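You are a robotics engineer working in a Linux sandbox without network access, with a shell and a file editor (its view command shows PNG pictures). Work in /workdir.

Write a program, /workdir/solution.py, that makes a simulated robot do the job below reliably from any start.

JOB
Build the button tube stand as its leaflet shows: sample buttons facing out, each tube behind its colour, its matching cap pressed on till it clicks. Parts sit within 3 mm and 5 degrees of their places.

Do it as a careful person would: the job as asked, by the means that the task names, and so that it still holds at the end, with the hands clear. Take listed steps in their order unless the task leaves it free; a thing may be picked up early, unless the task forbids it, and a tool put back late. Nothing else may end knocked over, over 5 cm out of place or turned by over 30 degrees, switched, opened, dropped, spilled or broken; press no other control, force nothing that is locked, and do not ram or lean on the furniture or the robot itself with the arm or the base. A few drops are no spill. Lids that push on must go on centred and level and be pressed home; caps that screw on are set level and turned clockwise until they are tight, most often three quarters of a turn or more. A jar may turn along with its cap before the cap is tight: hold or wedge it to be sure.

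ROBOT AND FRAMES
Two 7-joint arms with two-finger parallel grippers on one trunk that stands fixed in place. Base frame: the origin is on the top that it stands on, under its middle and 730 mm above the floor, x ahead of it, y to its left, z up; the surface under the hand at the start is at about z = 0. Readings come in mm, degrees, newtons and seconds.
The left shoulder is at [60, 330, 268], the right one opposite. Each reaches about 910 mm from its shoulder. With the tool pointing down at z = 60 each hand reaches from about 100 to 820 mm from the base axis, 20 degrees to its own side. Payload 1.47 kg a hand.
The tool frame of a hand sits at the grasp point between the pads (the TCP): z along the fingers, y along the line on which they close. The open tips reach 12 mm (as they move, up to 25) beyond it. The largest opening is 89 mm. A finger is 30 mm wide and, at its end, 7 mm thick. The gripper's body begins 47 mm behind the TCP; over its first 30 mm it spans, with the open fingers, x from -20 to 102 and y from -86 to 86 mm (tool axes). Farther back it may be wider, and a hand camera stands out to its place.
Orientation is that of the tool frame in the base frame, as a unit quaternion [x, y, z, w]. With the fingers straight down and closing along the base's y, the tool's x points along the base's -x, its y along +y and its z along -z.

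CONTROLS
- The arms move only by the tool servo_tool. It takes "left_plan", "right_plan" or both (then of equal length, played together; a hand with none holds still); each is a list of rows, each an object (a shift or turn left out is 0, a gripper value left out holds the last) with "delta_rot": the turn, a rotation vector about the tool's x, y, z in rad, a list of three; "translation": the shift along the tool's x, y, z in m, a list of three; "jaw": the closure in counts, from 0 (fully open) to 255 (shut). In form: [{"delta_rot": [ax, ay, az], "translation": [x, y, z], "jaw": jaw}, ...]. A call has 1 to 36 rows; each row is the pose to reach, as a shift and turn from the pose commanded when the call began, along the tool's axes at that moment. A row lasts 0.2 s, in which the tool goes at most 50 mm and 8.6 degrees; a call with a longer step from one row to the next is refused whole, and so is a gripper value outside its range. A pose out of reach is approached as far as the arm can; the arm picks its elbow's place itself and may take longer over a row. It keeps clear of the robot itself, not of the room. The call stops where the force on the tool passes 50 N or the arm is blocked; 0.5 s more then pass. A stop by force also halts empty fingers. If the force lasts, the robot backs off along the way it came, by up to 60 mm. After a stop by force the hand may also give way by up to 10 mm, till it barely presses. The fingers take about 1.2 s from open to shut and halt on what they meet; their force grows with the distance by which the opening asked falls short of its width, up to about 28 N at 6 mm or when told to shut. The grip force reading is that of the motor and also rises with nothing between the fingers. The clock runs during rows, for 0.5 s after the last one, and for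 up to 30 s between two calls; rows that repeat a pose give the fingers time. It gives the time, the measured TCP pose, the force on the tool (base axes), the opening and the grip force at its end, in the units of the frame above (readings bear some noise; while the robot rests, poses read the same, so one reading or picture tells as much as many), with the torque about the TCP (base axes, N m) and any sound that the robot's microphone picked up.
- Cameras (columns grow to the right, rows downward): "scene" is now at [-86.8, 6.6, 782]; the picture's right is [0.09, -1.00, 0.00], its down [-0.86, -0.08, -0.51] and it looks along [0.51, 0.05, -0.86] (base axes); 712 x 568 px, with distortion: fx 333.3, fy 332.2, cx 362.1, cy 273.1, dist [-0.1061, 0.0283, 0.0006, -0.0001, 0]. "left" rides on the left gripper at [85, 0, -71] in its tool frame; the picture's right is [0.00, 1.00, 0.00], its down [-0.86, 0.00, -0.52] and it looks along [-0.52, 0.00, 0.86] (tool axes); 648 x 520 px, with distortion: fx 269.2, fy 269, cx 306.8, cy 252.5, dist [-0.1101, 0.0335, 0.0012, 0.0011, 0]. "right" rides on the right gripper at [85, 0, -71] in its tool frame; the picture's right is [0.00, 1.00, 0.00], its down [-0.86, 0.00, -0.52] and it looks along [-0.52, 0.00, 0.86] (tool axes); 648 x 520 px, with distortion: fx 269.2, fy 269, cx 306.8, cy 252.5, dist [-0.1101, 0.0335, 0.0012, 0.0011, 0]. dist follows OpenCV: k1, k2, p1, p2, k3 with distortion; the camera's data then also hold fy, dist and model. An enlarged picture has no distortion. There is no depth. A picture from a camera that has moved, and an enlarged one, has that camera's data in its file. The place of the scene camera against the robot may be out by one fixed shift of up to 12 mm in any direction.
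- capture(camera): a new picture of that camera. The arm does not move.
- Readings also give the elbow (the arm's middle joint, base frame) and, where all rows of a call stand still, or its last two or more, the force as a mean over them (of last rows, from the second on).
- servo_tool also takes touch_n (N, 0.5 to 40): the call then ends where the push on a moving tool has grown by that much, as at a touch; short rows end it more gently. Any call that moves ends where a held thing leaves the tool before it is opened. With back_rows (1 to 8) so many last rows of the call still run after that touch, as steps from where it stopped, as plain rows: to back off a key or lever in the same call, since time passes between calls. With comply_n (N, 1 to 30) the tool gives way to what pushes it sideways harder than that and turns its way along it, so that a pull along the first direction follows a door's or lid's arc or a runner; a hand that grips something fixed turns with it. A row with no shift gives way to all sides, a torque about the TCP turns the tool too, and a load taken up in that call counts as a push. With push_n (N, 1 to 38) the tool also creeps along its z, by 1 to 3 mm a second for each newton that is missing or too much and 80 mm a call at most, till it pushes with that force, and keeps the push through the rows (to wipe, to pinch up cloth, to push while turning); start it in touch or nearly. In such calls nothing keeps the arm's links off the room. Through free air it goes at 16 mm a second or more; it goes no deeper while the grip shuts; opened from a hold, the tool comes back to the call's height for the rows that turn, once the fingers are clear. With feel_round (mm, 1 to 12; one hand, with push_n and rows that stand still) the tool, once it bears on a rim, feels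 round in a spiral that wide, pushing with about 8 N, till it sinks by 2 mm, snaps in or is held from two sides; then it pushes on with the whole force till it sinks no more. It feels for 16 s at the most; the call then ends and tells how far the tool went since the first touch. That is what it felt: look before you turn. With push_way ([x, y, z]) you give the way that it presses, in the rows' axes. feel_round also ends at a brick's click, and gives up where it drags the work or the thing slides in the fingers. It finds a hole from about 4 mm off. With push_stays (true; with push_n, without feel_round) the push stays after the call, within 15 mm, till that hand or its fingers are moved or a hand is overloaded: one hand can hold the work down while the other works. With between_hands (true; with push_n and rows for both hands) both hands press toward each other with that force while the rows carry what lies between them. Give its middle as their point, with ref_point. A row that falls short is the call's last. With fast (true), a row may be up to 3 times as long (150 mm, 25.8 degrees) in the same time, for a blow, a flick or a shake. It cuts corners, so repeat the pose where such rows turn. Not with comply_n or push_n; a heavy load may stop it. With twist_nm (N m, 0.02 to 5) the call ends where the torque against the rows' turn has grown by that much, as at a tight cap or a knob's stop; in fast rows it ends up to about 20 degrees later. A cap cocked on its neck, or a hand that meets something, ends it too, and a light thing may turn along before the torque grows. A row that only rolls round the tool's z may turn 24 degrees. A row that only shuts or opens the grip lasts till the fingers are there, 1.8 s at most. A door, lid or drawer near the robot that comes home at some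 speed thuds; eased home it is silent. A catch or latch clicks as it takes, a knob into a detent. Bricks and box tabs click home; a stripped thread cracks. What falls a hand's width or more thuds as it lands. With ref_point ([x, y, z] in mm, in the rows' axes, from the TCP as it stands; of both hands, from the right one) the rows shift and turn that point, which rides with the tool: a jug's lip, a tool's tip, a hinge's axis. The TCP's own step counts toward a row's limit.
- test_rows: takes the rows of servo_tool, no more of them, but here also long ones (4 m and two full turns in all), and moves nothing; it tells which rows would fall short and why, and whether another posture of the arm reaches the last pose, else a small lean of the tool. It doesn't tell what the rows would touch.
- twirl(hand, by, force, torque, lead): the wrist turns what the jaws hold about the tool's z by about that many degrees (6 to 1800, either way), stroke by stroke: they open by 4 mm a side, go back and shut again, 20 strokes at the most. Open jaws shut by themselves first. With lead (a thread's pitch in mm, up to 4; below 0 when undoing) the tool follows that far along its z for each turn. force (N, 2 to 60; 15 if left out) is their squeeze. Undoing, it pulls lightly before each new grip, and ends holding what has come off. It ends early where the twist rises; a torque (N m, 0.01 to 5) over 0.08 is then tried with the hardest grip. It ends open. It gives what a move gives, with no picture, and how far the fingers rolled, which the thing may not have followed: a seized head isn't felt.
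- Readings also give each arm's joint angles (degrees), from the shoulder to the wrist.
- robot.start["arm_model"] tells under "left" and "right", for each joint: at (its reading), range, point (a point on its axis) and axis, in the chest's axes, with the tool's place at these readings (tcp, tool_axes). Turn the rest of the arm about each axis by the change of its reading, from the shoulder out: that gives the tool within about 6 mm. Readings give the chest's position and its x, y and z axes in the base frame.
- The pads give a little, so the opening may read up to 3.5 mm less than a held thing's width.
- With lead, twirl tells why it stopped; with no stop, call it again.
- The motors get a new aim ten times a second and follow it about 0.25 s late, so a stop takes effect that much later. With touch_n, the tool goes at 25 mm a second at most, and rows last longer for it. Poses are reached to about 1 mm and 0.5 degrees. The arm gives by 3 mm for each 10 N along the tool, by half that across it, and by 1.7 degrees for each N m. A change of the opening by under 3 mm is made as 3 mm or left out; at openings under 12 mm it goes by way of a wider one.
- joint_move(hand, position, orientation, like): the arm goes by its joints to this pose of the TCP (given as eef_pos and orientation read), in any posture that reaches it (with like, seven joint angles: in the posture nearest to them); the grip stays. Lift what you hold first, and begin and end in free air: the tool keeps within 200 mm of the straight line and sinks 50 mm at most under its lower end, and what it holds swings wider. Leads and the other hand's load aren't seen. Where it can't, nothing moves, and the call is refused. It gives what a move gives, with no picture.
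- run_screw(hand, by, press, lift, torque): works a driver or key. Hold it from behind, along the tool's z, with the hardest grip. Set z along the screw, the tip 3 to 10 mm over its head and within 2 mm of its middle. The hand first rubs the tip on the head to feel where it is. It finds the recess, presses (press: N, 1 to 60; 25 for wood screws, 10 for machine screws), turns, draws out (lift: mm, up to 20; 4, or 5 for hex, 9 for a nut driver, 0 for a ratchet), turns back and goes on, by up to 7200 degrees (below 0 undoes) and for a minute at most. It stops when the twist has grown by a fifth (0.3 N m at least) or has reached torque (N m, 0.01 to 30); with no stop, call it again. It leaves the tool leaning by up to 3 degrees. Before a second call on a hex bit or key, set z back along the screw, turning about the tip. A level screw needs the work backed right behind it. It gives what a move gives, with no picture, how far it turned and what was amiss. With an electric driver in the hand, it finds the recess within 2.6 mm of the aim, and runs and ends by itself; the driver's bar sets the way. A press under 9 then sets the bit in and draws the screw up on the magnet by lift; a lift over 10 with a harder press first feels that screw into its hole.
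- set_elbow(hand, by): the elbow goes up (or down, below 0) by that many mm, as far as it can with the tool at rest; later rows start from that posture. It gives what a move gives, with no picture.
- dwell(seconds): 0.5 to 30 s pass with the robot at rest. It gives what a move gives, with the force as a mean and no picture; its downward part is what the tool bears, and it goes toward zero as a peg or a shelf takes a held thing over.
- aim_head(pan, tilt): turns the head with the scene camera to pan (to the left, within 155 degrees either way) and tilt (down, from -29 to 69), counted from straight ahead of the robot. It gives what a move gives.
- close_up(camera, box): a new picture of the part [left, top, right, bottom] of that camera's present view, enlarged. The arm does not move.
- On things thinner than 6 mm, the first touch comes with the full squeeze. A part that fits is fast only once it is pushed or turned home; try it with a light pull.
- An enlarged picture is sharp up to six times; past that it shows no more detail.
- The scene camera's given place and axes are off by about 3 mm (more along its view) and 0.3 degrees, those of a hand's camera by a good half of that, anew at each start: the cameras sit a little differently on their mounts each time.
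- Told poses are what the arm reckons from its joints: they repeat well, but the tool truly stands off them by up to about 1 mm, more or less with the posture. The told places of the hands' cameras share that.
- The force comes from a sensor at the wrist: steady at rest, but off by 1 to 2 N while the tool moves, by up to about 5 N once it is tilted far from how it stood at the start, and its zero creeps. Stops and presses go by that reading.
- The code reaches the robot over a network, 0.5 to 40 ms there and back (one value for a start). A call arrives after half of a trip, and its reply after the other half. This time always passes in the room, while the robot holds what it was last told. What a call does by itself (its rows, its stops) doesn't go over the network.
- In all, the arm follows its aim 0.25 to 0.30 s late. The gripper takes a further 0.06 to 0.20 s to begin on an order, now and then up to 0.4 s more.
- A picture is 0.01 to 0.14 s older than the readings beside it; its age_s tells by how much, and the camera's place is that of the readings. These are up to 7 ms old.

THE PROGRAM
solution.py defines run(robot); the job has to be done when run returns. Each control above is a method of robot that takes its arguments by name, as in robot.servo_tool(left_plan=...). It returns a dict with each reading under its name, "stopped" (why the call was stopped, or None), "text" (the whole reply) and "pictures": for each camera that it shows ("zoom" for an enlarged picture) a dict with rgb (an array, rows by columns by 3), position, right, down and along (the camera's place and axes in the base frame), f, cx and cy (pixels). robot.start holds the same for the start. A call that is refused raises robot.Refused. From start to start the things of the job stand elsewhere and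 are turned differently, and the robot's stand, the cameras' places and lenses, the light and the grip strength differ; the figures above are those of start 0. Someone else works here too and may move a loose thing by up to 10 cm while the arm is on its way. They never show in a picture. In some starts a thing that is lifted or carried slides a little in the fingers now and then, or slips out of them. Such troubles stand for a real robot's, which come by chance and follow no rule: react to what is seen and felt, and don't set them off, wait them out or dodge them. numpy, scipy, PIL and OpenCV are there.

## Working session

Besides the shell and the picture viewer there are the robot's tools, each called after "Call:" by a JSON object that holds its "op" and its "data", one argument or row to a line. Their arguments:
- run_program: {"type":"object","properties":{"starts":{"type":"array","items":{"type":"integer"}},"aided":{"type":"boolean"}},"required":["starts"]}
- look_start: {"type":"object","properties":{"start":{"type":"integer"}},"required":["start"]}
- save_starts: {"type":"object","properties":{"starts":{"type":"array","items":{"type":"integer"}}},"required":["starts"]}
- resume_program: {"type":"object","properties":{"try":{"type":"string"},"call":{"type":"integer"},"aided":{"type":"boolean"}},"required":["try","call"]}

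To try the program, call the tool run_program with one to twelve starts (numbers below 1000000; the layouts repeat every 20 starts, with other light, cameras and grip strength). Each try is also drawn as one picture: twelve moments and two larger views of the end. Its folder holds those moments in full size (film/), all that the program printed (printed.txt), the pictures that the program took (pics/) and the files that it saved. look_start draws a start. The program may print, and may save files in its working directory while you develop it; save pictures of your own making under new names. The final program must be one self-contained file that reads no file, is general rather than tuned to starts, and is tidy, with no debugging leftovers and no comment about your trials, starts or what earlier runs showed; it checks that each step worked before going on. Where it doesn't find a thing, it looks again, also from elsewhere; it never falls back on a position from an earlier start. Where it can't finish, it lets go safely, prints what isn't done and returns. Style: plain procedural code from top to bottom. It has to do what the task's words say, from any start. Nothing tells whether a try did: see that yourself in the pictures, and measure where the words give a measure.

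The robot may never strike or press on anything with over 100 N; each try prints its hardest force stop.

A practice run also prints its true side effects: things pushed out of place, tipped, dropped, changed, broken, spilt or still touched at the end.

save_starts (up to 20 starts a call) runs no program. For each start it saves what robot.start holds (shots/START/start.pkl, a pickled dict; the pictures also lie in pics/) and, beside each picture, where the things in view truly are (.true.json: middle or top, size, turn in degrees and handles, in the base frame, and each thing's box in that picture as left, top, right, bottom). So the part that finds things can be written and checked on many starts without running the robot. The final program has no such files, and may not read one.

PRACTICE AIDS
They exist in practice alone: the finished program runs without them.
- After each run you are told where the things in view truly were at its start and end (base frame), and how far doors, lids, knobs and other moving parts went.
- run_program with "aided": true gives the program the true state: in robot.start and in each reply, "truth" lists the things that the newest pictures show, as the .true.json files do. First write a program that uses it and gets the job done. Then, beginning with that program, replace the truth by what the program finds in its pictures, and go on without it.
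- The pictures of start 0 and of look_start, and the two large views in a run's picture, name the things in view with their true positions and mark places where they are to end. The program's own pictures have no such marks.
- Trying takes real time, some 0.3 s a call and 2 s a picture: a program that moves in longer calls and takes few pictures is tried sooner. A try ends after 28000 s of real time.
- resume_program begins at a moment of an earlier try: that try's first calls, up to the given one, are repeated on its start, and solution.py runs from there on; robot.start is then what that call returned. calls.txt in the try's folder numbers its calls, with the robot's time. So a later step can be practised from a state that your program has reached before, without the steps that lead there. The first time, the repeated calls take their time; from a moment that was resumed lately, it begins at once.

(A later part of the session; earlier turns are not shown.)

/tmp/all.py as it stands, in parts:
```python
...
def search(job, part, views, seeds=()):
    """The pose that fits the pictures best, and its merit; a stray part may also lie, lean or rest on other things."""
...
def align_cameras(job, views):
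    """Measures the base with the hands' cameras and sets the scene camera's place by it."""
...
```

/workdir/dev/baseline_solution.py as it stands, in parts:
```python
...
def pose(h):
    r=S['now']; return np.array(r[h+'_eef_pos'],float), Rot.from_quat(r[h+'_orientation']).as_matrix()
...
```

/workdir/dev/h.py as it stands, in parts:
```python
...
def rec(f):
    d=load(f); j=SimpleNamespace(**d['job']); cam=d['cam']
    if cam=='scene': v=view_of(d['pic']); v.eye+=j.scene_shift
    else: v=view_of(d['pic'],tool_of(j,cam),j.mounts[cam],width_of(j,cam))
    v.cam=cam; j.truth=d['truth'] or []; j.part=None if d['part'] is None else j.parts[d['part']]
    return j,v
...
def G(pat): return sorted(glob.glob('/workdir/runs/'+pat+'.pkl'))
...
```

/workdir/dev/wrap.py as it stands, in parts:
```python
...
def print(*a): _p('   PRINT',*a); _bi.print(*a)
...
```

Call:
{"op": "run_program", "data": {
  "starts": [31,32,33,34,35,36,37,38,39,40,41,42],
  "aided": true
}}

```text
start 31: the program ran to its end; ended at 529 s after 313 calls; force stops 0; side effects: none; picture: runs/020_start31/film.png
truly, at the start (base frame, mm): holed plate middle [405.0, -200.0, 26.0], turned -90.0 degrees; sample strip middle [488.0, -200.0, 31.0], turned -90.0 degrees; end piece middle [270.0, 45.0, 45.0], turned -90.0 degrees; end piece middle [270.0, -445.0, 45.0], turned -90.0 degrees; orange button tube middle [415.0, 95.0, 54.0], turned -90.0 degrees; pink button tube middle [350.0, 25.0, 54.0], turned -90.0 degrees; purple button tube middle [480.0, 95.0, 54.0], turned -90.0 degrees; blue button tube middle [350.0, 165.0, 54.0], turned -90.0 degrees; teal button tube middle [415.0, 165.0, 54.0], turned -90.0 degrees; white button tube middle [350.0, 95.0, 54.0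], turned -90.0 degrees; black button tube middle [415.0, 25.0, 54.0], turned -90.0 degrees; orange tube cap middle [350.0, -495.0, 19.0], turned -90.0 degrees; pink tube cap middle [431.0, -575.0, 19.0], turned 59.0 degrees; purple tube cap middle [415.0, -425.0, 19.0], turned -90.0 degrees; blue tube cap middle [480.0, -495.0, 19.0], turned -90.0 degrees; teal tube cap middle [350.0, -425.0, 19.0], turned -90.0 degrees
truly, at the end (base frame, mm): holed plate middle [304.0, -201.0, 78.0], turned -90.0 degrees; sample strip middle [255.0, -202.0, 41.0], turned -90.0 degrees; end piece middle [303.0, -48.0, 56.0], turned -90.0 degrees; end piece middle [303.0, -354.0, 56.0], turned -90.0 degrees; orange button tube middle [303.0, -82.0, 64.0], turned -105.0 degrees; pink button tube middle [303.0, -121.0, 64.0], turned -97.0 degrees; purple button tube middle [303.0, -161.0, 64.0], turned -102.0 degrees; blue button tube middle [303.0, -201.0, 64.0], turned -92.0 degrees; teal button tube middle [304.0, -241.0, 64.0], turned -103.0 degrees; white button tube middle [303.0, -281.0, 64.0], turned -100.0 degrees; black button tube middle [303.0, -321.0, 64.0], turned -91.0 degrees; orange tube cap middle [303.0, -82.0, 107.0], turned -103.0 degrees; pink tube cap middle [303.0, -121.0, 107.0], turned 45.0 degrees; purple tube cap middle [303.0, -161.0, 107.0], turned -102.0 degrees; blue tube cap middle [303.0, -201.0, 107.0], turned 129.0 degrees; teal tube cap middle [304.0, -241.0, 107.0], turned -98.0 degrees
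The stand is built.

start 32: the program ran to its end; ended at 958 s after 505 calls; force stops 0; side effects: none; picture: runs/020_start32/film.png
truly, at the start (base frame, mm): holed plate middle [405.0, -200.0, 26.0], turned -90.0 degrees; sample strip middle [488.0, -200.0, 31.0], turned -90.0 degrees; end piece middle [270.0, 45.0, 45.0], turned -90.0 degrees; end piece middle [270.0, -445.0, 45.0], turned -90.0 degrees; orange button tube middle [415.0, 95.0, 54.0], turned -90.0 degrees; pink button tube middle [350.0, 25.0, 54.0], turned -90.0 degrees; purple button tube middle [480.0, 95.0, 54.0], turned -90.0 degrees; blue button tube middle [350.0, 165.0, 54.0], turned -90.0 degrees; teal button tube middle [415.0, 165.0, 54.0], turned -90.0 degrees; white button tube middle [350.0, 95.0, 54.0], turned -90.0 degrees; black button tube middle [415.0, 25.0, 54.0], turned -90.0 degrees; orange tube cap middle [350.0, -495.0, 19.0], turned -90.0 degrees; pink tube cap middle [415.0, -565.0, 19.0], turned -90.0 degrees; purple tube cap middle [401.0, -430.0, 19.0], turned -167.0 degrees; blue tube cap middle [480.0, -495.0, 19.0], turned -90.0 degrees; teal tube cap middle [345.0, -411.0, 19.0], turned -99.0 degrees
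truly, at the end (base frame, mm): holed plate middle [300.0, -196.0, 78.0], turned -89.0 degrees; sample strip middle [252.0, -197.0, 41.0], turned -89.0 degrees; end piece middle [297.0, -44.0, 56.0], turned -89.0 degrees; end piece middle [303.0, -350.0, 56.0], turned -89.0 degrees; orange button tube middle [297.0, -78.0, 64.0], turned -101.0 degrees; pink button tube middle [299.0, -117.0, 64.0], turned -91.0 degrees; purple button tube middle [300.0, -158.0, 64.0], turned -100.0 degrees; blue button tube middle [300.0, -197.0, 64.0], turned -109.0 degrees; teal button tube middle [301.0, -237.0, 64.0], turned -100.0 degrees; white button tube middle [302.0, -276.0, 64.0], turned -94.0 degrees; black button tube middle [303.0, -317.0, 64.0], turned -92.0 degrees; orange tube cap middle [298.0, -78.0, 107.0], turned -101.0 degrees; pink tube cap middle [299.0, -117.0, 107.0], turned -103.0 degrees; purple tube cap middle [300.0, -158.0, 107.0], turned 167.0 degrees; blue tube cap middle [300.0, -197.0, 107.0], turned -101.0 degrees; teal tube cap middle [301.0, -237.0, 107.0], turned -101.0 degrees
The stand is built.

start 33: the program ran to its end; ended at 569 s after 330 calls; force stops 0; side effects: none; picture: runs/020_start33/film.png
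truly, at the start (base frame, mm): holed plate middle [355.0, 0.0, 26.0], turned -90.0 degrees; sample strip middle [438.0, 0.0, 31.0], turned -90.0 degrees; end piece middle [220.0, 245.0, 45.0], turned -90.0 degrees; end piece middle [220.0, -245.0, 45.0], turned -90.0 degrees; orange button tube middle [365.0, 295.0, 54.0], turned -90.0 degrees; pink button tube middle [300.0, 225.0, 54.0], turned -90.0 degrees; purple button tube middle [430.0, 295.0, 54.0], turned -90.0 degrees; blue button tube middle [300.0, 365.0, 54.0], turned -90.0 degrees; teal button tube middle [365.0, 365.0, 54.0], turned -90.0 degrees; white button tube middle [300.0, 295.0, 54.0], turned -90.0 degrees; black button tube middle [365.0, 225.0, 54.0], turned -90.0 degrees; orange tube cap middle [300.0, -295.0, 19.0], turned -90.0 degrees; pink tube cap middle [365.0, -365.0, 19.0], turned -90.0 degrees; purple tube cap middle [374.0, -242.0, 19.0], turned 166.0 degrees; blue tube cap middle [439.0, -284.0, 19.0], turned -36.0 degrees; teal tube cap middle [300.0, -225.0, 19.0], turned -90.0 degrees
truly, at the end (base frame, mm): holed plate middle [255.0, -3.0, 78.0], turned -90.0 degrees; sample strip middle [206.0, -4.0, 41.0], turned -90.0 degrees; end piece middle [254.0, 150.0, 56.0], turned -90.0 degrees; end piece middle [255.0, -156.0, 56.0], turned -90.0 degrees; orange button tube middle [254.0, 116.0, 64.0], turned -94.0 degrees; pink button tube middle [254.0, 76.0, 64.0], turned -95.0 degrees; purple button tube middle [255.0, 36.0, 64.0], turned -92.0 degrees; blue button tube middle [255.0, -4.0, 64.0], turned -97.0 degrees; teal button tube middle [255.0, -44.0, 64.0], turned -95.0 degrees; white button tube middle [254.0, -83.0, 64.0], turned -102.0 degrees; black button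 tube middle [254.0, -124.0, 64.0], turned -104.0 degrees; orange tube cap middle [254.0, 116.0, 107.0], turned -104.0 degrees; pink tube cap middle [254.0, 76.0, 107.0], turned -103.0 degrees; purple tube cap middle [255.0, 36.0, 107.0], turned 158.0 degrees; blue tube cap middle [255.0, -4.0, 107.0], turned -65.0 degrees; teal tube cap middle [255.0, -44.0, 107.0], turned -92.0 degrees
The blue tube slipped out
The stand is built.

start 34: the program ran to its end; ended at 529 s after 309 calls; force stops 0; side effects: none; picture: runs/020_start34/film.png
truly, at the start (base frame, mm): holed plate middle [355.0, 0.0, 26.0], turned -90.0 degrees; sample strip middle [438.0, 0.0, 31.0], turned -90.0 degrees; end piece middle [220.0, 245.0, 45.0], turned -90.0 degrees; end piece middle [220.0, -245.0, 45.0], turned -90.0 degrees; orange button tube middle [365.0, 295.0, 54.0], turned -90.0 degrees; pink button tube middle [300.0, 225.0, 54.0], turned -90.0 degrees; purple button tube middle [430.0, 295.0, 54.0], turned -90.0 degrees; blue button tube middle [312.0, 365.0, 54.0], turned 165.0 degrees; teal button tube middle [380.0, 384.0, 54.0], turned -56.0 degrees; white button tube middle [300.0, 295.0, 54.0], turned -90.0 degrees; black button tube middle [365.0, 225.0, 54.0], turned -90.0 degrees; orange tube cap middle [300.0, -295.0, 19.0], turned -90.0 degrees; pink tube cap middle [365.0, -365.0, 19.0], turned -90.0 degrees; purple tube cap middle [365.0, -225.0, 19.0], turned -90.0 degrees; blue tube cap middle [430.0, -295.0, 19.0], turned -90.0 degrees; teal tube cap middle [300.0, -225.0, 19.0], turned -90.0 degrees
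truly, at the end (base frame, mm): holed plate middle [253.0, -1.0, 78.0], turned -90.0 degrees; sample strip middle [204.0, -2.0, 41.0], turned -90.0 degrees; end piece middle [252.0, 152.0, 56.0], turned -90.0 degrees; end piece middle [253.0, -154.0, 56.0], turned -90.0 degrees; orange button tube middle [253.0, 118.0, 64.0], turned -95.0 degrees; pink button tube middle [253.0, 78.0, 64.0], turned -101.0 degrees; purple button tube middle [252.0, 38.0, 64.0], turned -100.0 degrees; blue button tube middle [253.0, -1.0, 64.0], turned 151.0 degrees; teal button tube middle [252.0, -42.0, 64.0], turned -66.0 degrees; white button tube middle [252.0, -82.0, 64.0], turned -104.0 degrees; black button tube middle [253.0, -122.0, 64.0], turned -101.0 degrees; orange tube cap middle [253.0, 118.0, 107.0], turned -95.0 degrees; pink tube cap middle [253.0, 78.0, 107.0], turned -102.0 degrees; purple tube cap middle [252.0, 38.0, 107.0], turned -104.0 degrees; blue tube cap middle [253.0, -1.0, 107.0], turned -131.0 degrees; teal tube cap middle [252.0, -42.0, 108.0], turned -95.0 degrees
The stand is built.

start 35: the program ran to its end; ended at 532 s after 311 calls; force stops 0; side effects: none; picture: runs/020_start35/film.png
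truly, at the start (base frame, mm): holed plate middle [355.0, 0.0, 26.0], turned -90.0 degrees; sample strip middle [438.0, 0.0, 31.0], turned -90.0 degrees; end piece middle [220.0, 245.0, 45.0], turned -90.0 degrees; end piece middle [220.0, -245.0, 45.0], turned -90.0 degrees; orange button tube middle [365.0, 295.0, 54.0], turned -90.0 degrees; pink button tube middle [300.0, 225.0, 54.0], turned -90.0 degrees; purple button tube middle [430.0, 295.0, 54.0], turned -90.0 degrees; blue button tube middle [300.0, 365.0, 54.0], turned -90.0 degrees; teal button tube middle [365.0, 365.0, 54.0], turned -90.0 degrees; white button tube middle [300.0, 295.0, 54.0], turned -90.0 degrees; black button tube middle [365.0, 225.0, 54.0], turned -90.0 degrees; orange tube cap middle [300.0, -295.0, 19.0], turned -90.0 degrees; pink tube cap middle [365.0, -365.0, 19.0], turned -90.0 degrees; purple tube cap middle [373.0, -222.0, 19.0], turned -117.0 degrees; blue tube cap middle [441.0, -310.0, 19.0], turned -9.0 degrees; teal tube cap middle [300.0, -225.0, 19.0], turned -90.0 degrees
truly, at the end (base frame, mm): holed plate middle [253.0, -4.0, 78.0], turned -90.0 degrees; sample strip middle [205.0, -4.0, 41.0], turned -90.0 degrees; end piece middle [254.0, 149.0, 56.0], turned -90.0 degrees; end piece middle [252.0, -157.0, 56.0], turned -90.0 degrees; orange button tube middle [254.0, 116.0, 64.0], turned -105.0 degrees; pink button tube middle [254.0, 75.0, 64.0], turned -101.0 degrees; purple button tube middle [253.0, 36.0, 64.0], turned -93.0 degrees; blue button tube middle [253.0, -5.0, 64.0], turned -99.0 degrees; teal button tube middle [252.0, -44.0, 64.0], turned -103.0 degrees; white button tube middle [252.0, -84.0, 64.0], turned -91.0 degrees; black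 button tube middle [253.0, -125.0, 64.0], turned -98.0 degrees; orange tube cap middle [254.0, 116.0, 107.0], turned -93.0 degrees; pink tube cap middle [254.0, 75.0, 107.0], turned -103.0 degrees; purple tube cap middle [253.0, 36.0, 107.0], turned -122.0 degrees; blue tube cap middle [253.0, -5.0, 107.0], turned -38.0 degrees; teal tube cap middle [252.0, -44.0, 107.0], turned -99.0 degrees
The stand is built.

start 36: the program ran to its end; ended at 531 s after 323 calls; force stops 0; side effects: none; picture: runs/020_start36/film.png
truly, at the start (base frame, mm): holed plate middle [405.0, -150.0, 26.0], turned -90.0 degrees; sample strip middle [488.0, -150.0, 31.0], turned -90.0 degrees; end piece middle [270.0, 95.0, 45.0], turned -90.0 degrees; end piece middle [270.0, -395.0, 45.0], turned -90.0 degrees; orange button tube middle [415.0, 145.0, 54.0], turned -90.0 degrees; pink button tube middle [350.0, 75.0, 54.0], turned -90.0 degrees; purple button tube middle [480.0, 145.0, 54.0], turned -90.0 degrees; blue button tube middle [350.0, 215.0, 54.0], turned -90.0 degrees; teal button tube middle [415.0, 215.0, 54.0], turned -90.0 degrees; white button tube middle [350.0, 145.0, 54.0], turned -90.0 degrees; black button tube middle [415.0, 75.0, 54.0], turned -90.0 degrees; orange tube cap middle [350.0, -445.0, 19.0], turned -90.0 degrees; pink tube cap middle [415.0, -515.0, 19.0], turned -90.0 degrees; purple tube cap middle [402.0, -361.0, 19.0], turned 75.0 degrees; blue tube cap middle [480.0, -445.0, 19.0], turned -90.0 degrees; teal tube cap middle [350.0, -375.0, 19.0], turned -90.0 degrees
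truly, at the end (base frame, mm): holed plate middle [305.0, -151.0, 78.0], turned -90.0 degrees; sample strip middle [256.0, -151.0, 41.0], turned -90.0 degrees; end piece middle [304.0, 2.0, 56.0], turned -90.0 degrees; end piece middle [304.0, -304.0, 56.0], turned -90.0 degrees; orange button tube middle [304.0, -31.0, 64.0], turned -93.0 degrees; pink button tube middle [304.0, -71.0, 64.0], turned -99.0 degrees; purple button tube middle [305.0, -111.0, 64.0], turned -96.0 degrees; blue button tube middle [305.0, -151.0, 64.0], turned -90.0 degrees; teal button tube middle [305.0, -191.0, 64.0], turned -89.0 degrees; white button tube middle [303.0, -231.0, 64.0], turned -101.0 degrees; black button tube middle [303.0, -271.0, 64.0], turned -101.0 degrees; orange tube cap middle [304.0, -31.0, 107.0], turned -89.0 degrees; pink tube cap middle [304.0, -71.0, 107.0], turned -101.0 degrees; purple tube cap middle [305.0, -111.0, 107.0], turned 1.0 degrees; blue tube cap middle [305.0, -151.0, 107.0], turned -103.0 degrees; teal tube cap middle [305.0, -191.0, 107.0], turned -99.0 degrees
The stand is built.

start 37: the program ran to its end; ended at 515 s after 313 calls; force stops 0; side effects: none; picture: runs/020_start37/film.png
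truly, at the start (base frame, mm): holed plate middle [355.0, 0.0, 26.0], turned -90.0 degrees; sample strip middle [438.0, 0.0, 31.0], turned -90.0 degrees; end piece middle [220.0, 245.0, 45.0], turned -90.0 degrees; end piece middle [220.0, -245.0, 45.0], turned -90.0 degrees; orange button tube middle [365.0, 295.0, 54.0], turned -90.0 degrees; pink button tube middle [300.0, 225.0, 54.0], turned -90.0 degrees; purple button tube middle [430.0, 295.0, 54.0], turned -90.0 degrees; blue button tube middle [300.0, 365.0, 54.0], turned -90.0 degrees; teal button tube middle [365.0, 365.0, 54.0], turned -90.0 degrees; white button tube middle [300.0, 295.0, 54.0], turned -90.0 degrees; black button tube middle [365.0, 225.0, 54.0], turned -90.0 degrees; orange tube cap middle [300.0, -295.0, 19.0], turned -90.0 degrees; pink tube cap middle [365.0, -365.0, 19.0], turned -90.0 degrees; purple tube cap middle [365.0, -225.0, 19.0], turned -90.0 degrees; blue tube cap middle [430.0, -295.0, 19.0], turned -90.0 degrees; teal tube cap middle [300.0, -225.0, 19.0], turned -90.0 degrees
truly, at the end (base frame, mm): holed plate middle [253.0, 1.0, 78.0], turned -90.0 degrees; sample strip middle [204.0, 0.0, 41.0], turned -90.0 degrees; end piece middle [252.0, 153.0, 56.0], turned -90.0 degrees; end piece middle [253.0, -153.0, 56.0], turned -90.0 degrees; orange button tube middle [253.0, 120.0, 64.0], turned -101.0 degrees; pink button tube middle [253.0, 80.0, 64.0], turned -103.0 degrees; purple button tube middle [253.0, 40.0, 64.0], turned -103.0 degrees; blue button tube middle [253.0, 0.0, 64.0], turned -102.0 degrees; teal button tube middle [253.0, -41.0, 64.0], turned -101.0 degrees; white button tube middle [252.0, -80.0, 64.0], turned -102.0 degrees; black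 button tube middle [253.0, -120.0, 64.0], turned -93.0 degrees; orange tube cap middle [253.0, 120.0, 107.0], turned -95.0 degrees; pink tube cap middle [253.0, 80.0, 107.0], turned -103.0 degrees; purple tube cap middle [253.0, 40.0, 107.0], turned -103.0 degrees; blue tube cap middle [253.0, 0.0, 107.0], turned -98.0 degrees; teal tube cap middle [253.0, -40.0, 107.0], turned -102.0 degrees
The stand is built.

start 38: the program did not end by itself; ended at 30 s after 16 calls; force stops 0; side effects: none; picture: runs/020_start38/film.png
truly, at the start (base frame, mm): holed plate middle [405.0, -100.0, 26.0], turned -90.0 degrees; sample strip middle [488.0, -100.0, 31.0], turned -90.0 degrees; end piece middle [270.0, 145.0, 45.0], turned -90.0 degrees; end piece middle [270.0, -345.0, 45.0], turned -90.0 degrees; orange button tube middle [415.0, 195.0, 54.0], turned -90.0 degrees; pink button tube middle [350.0, 125.0, 54.0], turned -90.0 degrees; purple button tube middle [480.0, 195.0, 54.0], turned -90.0 degrees; blue button tube middle [350.0, 265.0, 54.0], turned -90.0 degrees; teal button tube middle [415.0, 265.0, 54.0], turned -90.0 degrees; white button tube middle [350.0, 195.0, 54.0], turned -90.0 degrees; black button tube middle [415.0, 125.0, 54.0], turned -90.0 degrees; orange tube cap middle [350.0, -395.0, 19.0], turned -90.0 degrees; pink tube cap middle [415.0, -465.0, 19.0], turned -90.0 degrees; purple tube cap middle [415.0, -325.0, 19.0], turned -90.0 degrees; blue tube cap middle [480.0, -395.0, 19.0], turned -90.0 degrees; teal tube cap middle [350.0, -325.0, 19.0], turned -90.0 degrees
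truly, at the end (base frame, mm): holed plate middle [405.0, -100.0, 26.0], turned -90.0 degrees; sample strip middle [488.0, -100.0, 31.0], turned -90.0 degrees; end piece middle [270.0, 145.0, 45.0], turned -90.0 degrees; end piece middle [270.0, -345.0, 45.0], turned -90.0 degrees; orange button tube middle [415.0, 195.0, 54.0], turned -90.0 degrees; pink button tube middle [350.0, 125.0, 54.0], turned -90.0 degrees; purple button tube middle [480.0, 195.0, 54.0], turned -90.0 degrees; blue button tube middle [350.0, 265.0, 54.0], turned -90.0 degrees; teal button tube middle [415.0, 265.0, 54.0], turned -90.0 degrees; white button tube middle [350.0, 195.0, 54.0], turned -90.0 degrees; black button tube middle [415.0, 125.0, 54.0], turned -90.0 degrees; orange tube cap middle [350.0, -395.0, 19.0], turned -90.0 degrees; pink tube cap middle [415.0, -465.0, 19.0], turned -90.0 degrees; purple tube cap middle [415.0, -325.0, 19.0], turned -90.0 degrees; blue tube cap middle [480.0, -395.0, 19.0], turned -90.0 degrees; teal tube cap middle [350.0, -325.0, 19.0], turned -90.0 degrees

start 39: the program ran to its end; ended at 545 s after 315 calls; force stops 0; side effects: none; picture: runs/020_start39/film.png
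truly, at the start (base frame, mm): holed plate middle [355.0, 0.0, 26.0], turned -90.0 degrees; sample strip middle [438.0, 0.0, 31.0], turned -90.0 degrees; end piece middle [220.0, 245.0, 45.0], turned -90.0 degrees; end piece middle [220.0, -245.0, 45.0], turned -90.0 degrees; orange button tube middle [365.0, 295.0, 54.0], turned -90.0 degrees; pink button tube middle [300.0, 225.0, 54.0], turned -90.0 degrees; purple button tube middle [430.0, 295.0, 54.0], turned -90.0 degrees; blue button tube middle [300.0, 365.0, 54.0], turned -90.0 degrees; teal button tube middle [382.0, 379.0, 54.0], turned -146.0 degrees; white button tube middle [300.0, 295.0, 54.0], turned -90.0 degrees; black button tube middle [365.0, 225.0, 54.0], turned -90.0 degrees; orange tube cap middle [300.0, -295.0, 19.0], turned -90.0 degrees; pink tube cap middle [365.0, -365.0, 19.0], turned -90.0 degrees; purple tube cap middle [381.0, -215.0, 19.0], turned 171.0 degrees; blue tube cap middle [449.0, -278.0, 19.0], turned -117.0 degrees; teal tube cap middle [300.0, -225.0, 19.0], turned -90.0 degrees
truly, at the end (base frame, mm): holed plate middle [257.0, 3.0, 78.0], turned -90.0 degrees; sample strip middle [208.0, 2.0, 41.0], turned -90.0 degrees; end piece middle [258.0, 156.0, 56.0], turned -90.0 degrees; end piece middle [256.0, -150.0, 56.0], turned -90.0 degrees; orange button tube middle [258.0, 122.0, 64.0], turned -99.0 degrees; pink button tube middle [257.0, 82.0, 64.0], turned -99.0 degrees; purple button tube middle [257.0, 42.0, 64.0], turned -98.0 degrees; blue button tube middle [257.0, 2.0, 64.0], turned -102.0 degrees; teal button tube middle [257.0, -38.0, 64.0], turned -155.0 degrees; white button tube middle [256.0, -78.0, 64.0], turned -99.0 degrees; black button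 tube middle [256.0, -118.0, 64.0], turned -102.0 degrees; orange tube cap middle [258.0, 122.0, 107.0], turned -103.0 degrees; pink tube cap middle [257.0, 82.0, 107.0], turned -95.0 degrees; purple tube cap middle [257.0, 42.0, 107.0], turned 167.0 degrees; blue tube cap middle [257.0, 2.0, 107.0], turned -142.0 degrees; teal tube cap middle [257.0, -38.0, 107.0], turned -101.0 degrees
The stand is built.

start 40: the program ran to its end; ended at 529 s after 319 calls; force stops 0; side effects: none; picture: runs/020_start40/film.png
truly, at the start (base frame, mm): holed plate middle [355.0, 0.0, 26.0], turned -90.0 degrees; sample strip middle [438.0, 0.0, 31.0], turned -90.0 degrees; end piece middle [220.0, 245.0, 45.0], turned -90.0 degrees; end piece middle [220.0, -245.0, 45.0], turned -90.0 degrees; orange button tube middle [365.0, 295.0, 54.0], turned -90.0 degrees; pink button tube middle [300.0, 225.0, 54.0], turned -90.0 degrees; purple button tube middle [430.0, 295.0, 54.0], turned -90.0 degrees; blue button tube middle [300.0, 365.0, 54.0], turned -90.0 degrees; teal button tube middle [365.0, 365.0, 54.0], turned -90.0 degrees; white button tube middle [300.0, 295.0, 54.0], turned -90.0 degrees; black button tube middle [365.0, 225.0, 54.0], turned -90.0 degrees; orange tube cap middle [300.0, -295.0, 19.0], turned -90.0 degrees; pink tube cap middle [384.0, -365.0, 19.0], turned 150.0 degrees; purple tube cap middle [365.0, -225.0, 19.0], turned -90.0 degrees; blue tube cap middle [433.0, -277.0, 19.0], turned 91.0 degrees; teal tube cap middle [300.0, -225.0, 19.0], turned -90.0 degrees
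truly, at the end (base frame, mm): holed plate middle [253.0, 0.0, 78.0], turned -90.0 degrees; sample strip middle [205.0, -1.0, 41.0], turned -90.0 degrees; end piece middle [253.0, 153.0, 56.0], turned -90.0 degrees; end piece middle [253.0, -153.0, 56.0], turned -90.0 degrees; orange button tube middle [253.0, 120.0, 64.0], turned -103.0 degrees; pink button tube middle [253.0, 80.0, 64.0], turned -99.0 degrees; purple button tube middle [253.0, 40.0, 64.0], turned -93.0 degrees; blue button tube middle [253.0, 0.0, 64.0], turned -90.0 degrees; teal button tube middle [253.0, -41.0, 64.0], turned -93.0 degrees; white button tube middle [253.0, -81.0, 64.0], turned -101.0 degrees; black button tube middle [253.0, -120.0, 64.0], turned -99.0 degrees; orange tube cap middle [253.0, 120.0, 107.0], turned -99.0 degrees; pink tube cap middle [253.0, 80.0, 107.0], turned 141.0 degrees; purple tube cap middle [253.0, 40.0, 107.0], turned -92.0 degrees; blue tube cap middle [253.0, 0.0, 107.0], turned 82.0 degrees; teal tube cap middle [253.0, -40.0, 108.0], turned -103.0 degrees
The stand is built.

start 41: the program ran to its end; ended at 536 s after 319 calls; force stops 0; side effects: none; picture: runs/020_start41/film.png
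truly, at the start (base frame, mm): holed plate middle [405.0, 50.0, 26.0], turned -90.0 degrees; sample strip middle [488.0, 50.0, 31.0], turned -90.0 degrees; end piece middle [270.0, 295.0, 45.0], turned -90.0 degrees; end piece middle [270.0, -195.0, 45.0], turned -90.0 degrees; orange button tube middle [415.0, 345.0, 54.0], turned -90.0 degrees; pink button tube middle [350.0, 275.0, 54.0], turned -90.0 degrees; purple button tube middle [480.0, 345.0, 54.0], turned -90.0 degrees; blue button tube middle [350.0, 415.0, 54.0], turned -90.0 degrees; teal button tube middle [415.0, 415.0, 54.0], turned -90.0 degrees; white button tube middle [350.0, 345.0, 54.0], turned -90.0 degrees; black button tube middle [415.0, 275.0, 54.0], turned -90.0 degrees; orange tube cap middle [350.0, -245.0, 19.0], turned -90.0 degrees; pink tube cap middle [415.0, -315.0, 19.0], turned -90.0 degrees; purple tube cap middle [398.0, -168.0, 19.0], turned -81.0 degrees; blue tube cap middle [480.0, -245.0, 19.0], turned -90.0 degrees; teal tube cap middle [350.0, -175.0, 19.0], turned -90.0 degrees
truly, at the end (base frame, mm): holed plate middle [305.0, 51.0, 78.0], turned -90.0 degrees; sample strip middle [256.0, 51.0, 41.0], turned -90.0 degrees; end piece middle [305.0, 204.0, 56.0], turned -90.0 degrees; end piece middle [304.0, -102.0, 56.0], turned -90.0 degrees; orange button tube middle [305.0, 170.0, 64.0], turned -99.0 degrees; pink button tube middle [305.0, 130.0, 64.0], turned -103.0 degrees; purple button tube middle [304.0, 90.0, 64.0], turned -102.0 degrees; blue button tube middle [305.0, 50.0, 64.0], turned -92.0 degrees; teal button tube middle [304.0, 10.0, 64.0], turned -100.0 degrees; white button tube middle [305.0, -30.0, 64.0], turned -95.0 degrees; black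 button tube middle [304.0, -70.0, 64.0], turned -96.0 degrees; orange tube cap middle [305.0, 170.0, 107.0], turned -101.0 degrees; pink tube cap middle [305.0, 130.0, 107.0], turned -152.0 degrees; purple tube cap middle [304.0, 90.0, 107.0], turned -154.0 degrees; blue tube cap middle [305.0, 50.0, 107.0], turned -93.0 degrees; teal tube cap middle [304.0, 10.0, 107.0], turned -99.0 degrees
The stand is built.

start 42: the program ran to its end; ended at 553 s after 316 calls; force stops 0; side effects: none; picture: runs/020_start42/film.png
truly, at the start (base frame, mm): holed plate middle [355.0, 0.0, 26.0], turned -90.0 degrees; sample strip middle [438.0, 0.0, 31.0], turned -90.0 degrees; end piece middle [220.0, 245.0, 45.0], turned -90.0 degrees; end piece middle [220.0, -245.0, 45.0], turned -90.0 degrees; orange button tube middle [365.0, 295.0, 54.0], turned -90.0 degrees; pink button tube middle [300.0, 225.0, 54.0], turned -90.0 degrees; purple button tube middle [430.0, 295.0, 54.0], turned -90.0 degrees; blue button tube middle [300.0, 365.0, 54.0], turned -90.0 degrees; teal button tube middle [365.0, 365.0, 54.0], turned -90.0 degrees; white button tube middle [300.0, 295.0, 54.0], turned -90.0 degrees; black button tube middle [365.0, 225.0, 54.0], turned -90.0 degrees; orange tube cap middle [319.0, -309.0, 19.0], turned 88.0 degrees; pink tube cap middle [365.0, -365.0, 19.0], turned -90.0 degrees; purple tube cap middle [365.0, -225.0, 19.0], turned -90.0 degrees; blue tube cap middle [441.0, -290.0, 19.0], turned 115.0 degrees; teal tube cap middle [300.0, -225.0, 19.0], turned -90.0 degrees
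truly, at the end (base frame, mm): holed plate middle [253.0, 0.0, 78.0], turned -90.0 degrees; sample strip middle [204.0, 0.0, 41.0], turned -90.0 degrees; end piece middle [252.0, 153.0, 56.0], turned -90.0 degrees; end piece middle [252.0, -153.0, 56.0], turned -90.0 degrees; orange button tube middle [253.0, 120.0, 64.0], turned -97.0 degrees; pink button tube middle [253.0, 80.0, 64.0], turned -91.0 degrees; purple button tube middle [252.0, 39.0, 64.0], turned -101.0 degrees; blue button tube middle [252.0, 0.0, 64.0], turned -95.0 degrees; teal button tube middle [252.0, -40.0, 64.0], turned -94.0 degrees; white button tube middle [252.0, -80.0, 64.0], turned -104.0 degrees; black button tube middle [252.0, -121.0, 64.0], turned -95.0 degrees; orange tube cap middle [253.0, 120.0, 107.0], turned -40.0 degrees; pink tube cap middle [253.0, 80.0, 107.0], turned -90.0 degrees; purple tube cap middle [252.0, 39.0, 107.0], turned -100.0 degrees; blue tube cap middle [252.0, 0.0, 107.0], turned 79.0 degrees; teal tube cap middle [252.0, -40.0, 107.0], turned -93.0 degrees
The stand is built.
```

```bash
cd /workdir; ls runs/020_start38; tail -5 runs/020_start38/printed.txt; tail -8 runs/020_start38/log.txt | cut -c1-250; tail -4 runs/020_start38/calls.txt | cut -c1-300; python dev/lg.py runs/020_start* | cut -c1-900
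```

```text
001__find_base_scene.pkl
002__survey_left.pkl
003__survey_left.pkl
004__survey_right.pkl
005__survey_right.pkl
006__survey_scene.pkl
calls.txt
film
film.png
log.txt
pics
printed.txt
solution.py
  11 r 23.8 servo at [ 397.2 -224.4  260.1] hd 180.0 ln 0.3 F [0.0, -0.1, -0.2] w 88.9 J [ 16 -24   1 135   0  69  17]   
   pic 12 004__survey_right
  13 r 26.6 servo at [ 397.3 -483.8  260. ] hd 180.0 ln 0.3 F [-0.1, -0.1, -0.5] w 88.9 J [  3 -23 -24 132 -10  69 -16]   
   pic 14 005__survey_right
  15 r 30.2 joint at [ 300.1 -450.1  330.1] hd 270.2 ln 0.0 F [0.3, -0.2, -0.4] w 88.9 J [ -27  -42    0  135    0   86 -117]   
   pic 16 006__survey_scene
   search base merit 0.77 (array([296.29, -94.93,  21.  ]), array([-0.  , -0.  , -0.05])) no truth
   track base sup 0.86 moved [-6.24 -3.92 -0.  ] no truth
13 26.6 s servo_tool
14 26.6 s capture
15 30.2 s joint_move
16 30.2 s close_up
#### runs/020_start31
#### runs/020_start32
end piece: RIM RIM LOWERFAIL OK
holed plate: RIM OK
sample strip: RIM RIM x S0.41@[252,-206,49] e[0,-1,1] t2.9/3 PICKFAIL S0.40@[252,-206,49] e[0,-1,1] t2.9/3 PICKFAIL S0.38@[252,-206,48] e[0,-1,0] t3.0/3 PICKFAIL S0.41@[252,-206,49] e[0,-1,1] t2.9/3 OK
blue tube: RIM x S0.33@[311,-202,69] e[11,-5,5] t19.3/0 RIM LOWERFAIL RIM LOWERFAIL x S0.38@[298,-197,77] e[-2,1,0] t7.0/10 OK
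#### runs/020_start33
end piece: RIM OK
blue tube: x S0.57@[300,365,54] e[0,1,0] t0.0/0 OK
#### runs/020_start34
#### runs/020_start35
sample strip: RIM OK
#### runs/020_start36
sample strip: RIM RIM OK
#### runs/020_start37
#### runs/020_start38
#### runs/020_start39
end piece: <<REFUSd>> OK
sample strip: RIM OK
#### runs/020_start40
#### runs/020_start41
end piece: RIM OK
sample strip: RIM OK
white cap: RIM OK
#### runs/020_start42
end piece: RIM OK
```

```bash
cd /workdir/dev; cat > t38.py <<'E'
from h import *
import faulthandler,resource; faulthandler.enable()
F=G('020_start38/00[2-6]*'); R=[rec(f) for f in F]; j=R[-1][0]; views=[v for _,v in R]
t=time.time(); print(align_cameras(j,views),time.time()-t)
for part in sorted(j.parts[1:], key=lambda part: part.kind in ("end", "tube")):
    t=time.time(); pose,merit=search(j,part,views); part.pose=pose; print(part.name,f'{merit:.2f}',pose[:3,3],f'{time.time()-t:.1f}s',resource.getrusage(0).ru_maxrss//1000,'MB',flush=True)
E
timeout 500 python t38.py; sed -n 1,20p ../runs/020_start37/log.txt | cut -c1-200
```

```text
True 1.2600371837615967
holed plate 0.69 [405.11 -99.11  26.  ] 4.1s 574 MB
sample strip 0.46 [489.74 -99.66  31.  ] 2.0s 574 MB
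blue cap 0.68 [ 480.28 -394.34   19.  ] 0.3s 574 MB
purple cap 0.61 [ 415.01 -324.49   19.  ] 0.3s 574 MB
pink cap 0.63 [ 415.03 -464.55   19.  ] 0.3s 574 MB
orange cap 0.69 [ 350.27 -394.29   19.  ] 0.3s 574 MB
black cap 0.65 [ 415.11 -394.73   19.  ] 0.7s 574 MB
white cap 0.57 [ 350.33 -464.26   19.  ] 0.6s 574 MB
teal cap 0.67 [ 350.39 -324.52   19.  ] 0.3s 574 MB
end piece 0.56 [269.89 146.5   44.5 ] 2.4s 574 MB
end piece 0.50 [ 269.89 -344.4    44.5 ] 2.5s 574 MB
blue tube 0.53 [350.18 266.07  54.  ] 0.7s 574 MB
purple tube 0.43 [479.37 196.15  54.  ] 0.7s 574 MB
pink tube 0.48 [349.71 126.25  54.  ] 0.7s 574 MB
orange tube 0.42 [414.51 196.01  54.  ] 0.8s 574 MB
black tube 0.56 [414.65 126.31  54.  ] 1.6s 574 MB
white tube 0.43 [350.22 196.54  54.  ] 1.4s 574 MB
teal tube 0.48 [415.03 266.    54.  ] 0.6s 574 MB
  1 l 2.7 joint at [299.9 449.9 329.8] hd 90.3 ln 0.1 F [0.2, 0.0, 0.1] w 88.7 J [ -27  -42    0  135    0   86 -117]   
  2 r 5.1 joint at [ 300.1 -449.9  330. ] hd 270.0 ln 0.1 F [0.0, 0.2, -0.3] w 88.7 J [ -27  -41    0  135    0   86 -117]   
   pic 3 001__find_base_scene
   search base merit 0.69 (array([230.84,   0.25,  21.  ]), array([ 0.  , -0.  ,  0.16])) no truth
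  4 l 8.3 joint at [330.8 390.2 259.7] hd 180.2 ln 0.2 F [0.1, 0.1, 0.2] w 88.7 J [-12 -40   0 146   0  74 -12]   
  5 l 9.1 servo at [330.8 390.4 259.8] hd 180.1 ln 0.2 F [-0.1, 0.2, 0.0] w 88.7 J [-12 -40   0 146   0  74 -12]   
   pic 6 002__survey_left
  7 l 11.9 servo at [330.9 130.8 259.4] hd 180.1 ln 0.3 F [0.1, 0.1, -0.1] w 88.7 J [  1 -32  29 137  16  72  22]   
   pic 8 003__survey_left
  9 l 16.2 joint at [299.8 449.7 329.6] hd 90.1 ln 0.1 F [0.0, 0.1, -0.1] w 88.7 J [ -27  -42    0  135    0   86 -117]   
  10 r 20.0 joint at [ 330.6 -130.1  260. ] hd 180.1 ln 0.1 F [0.0, -0.1, -0.1] w 88.7 J [ 35 -27   1 137   1  70  36]   
  11 r 20.7 servo at [ 330.7 -130.3  260.1] hd 180.1 ln 0.1 F [0.1, -0.2, -0.1] w 88.7 J [ 35 -27   1 137   1  70  36]   
   pic 12 004__survey_right
  13 r 22.9 servo at [ 330.2 -390.1  260.2] hd 180.1 ln 0.2 F [0.3, 0.0, -0.2] w 88.7 J [ 19 -45 -24 145 -17  78   5]   
   pic 14 005__survey_right
  15 r 26.1 joint at [ 300.3 -450.6  330.1] hd 270.0 ln 0.2 F [0.1, 0.0, 0.0] w 88.7 J [ -27  -42    0  135    0   86 -117]   
   pic 16 006__survey_scene
   search base merit 0.69 (array([230.  ,  -0.73,  21.  ]), array([-0.  , -0.  ,  0.18])) no truth
   track base sup 0.85 moved [11.04 -0.06 -0.  ] no truth
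   search holed plate merit 0.74 (array([355.81,  -0.88,  26.  ]), array([   0.  ,   -0.  , -179.97])) err [ 0.81 -0.88  0.  ] yaw 0.03 tilt 0.0/0
```

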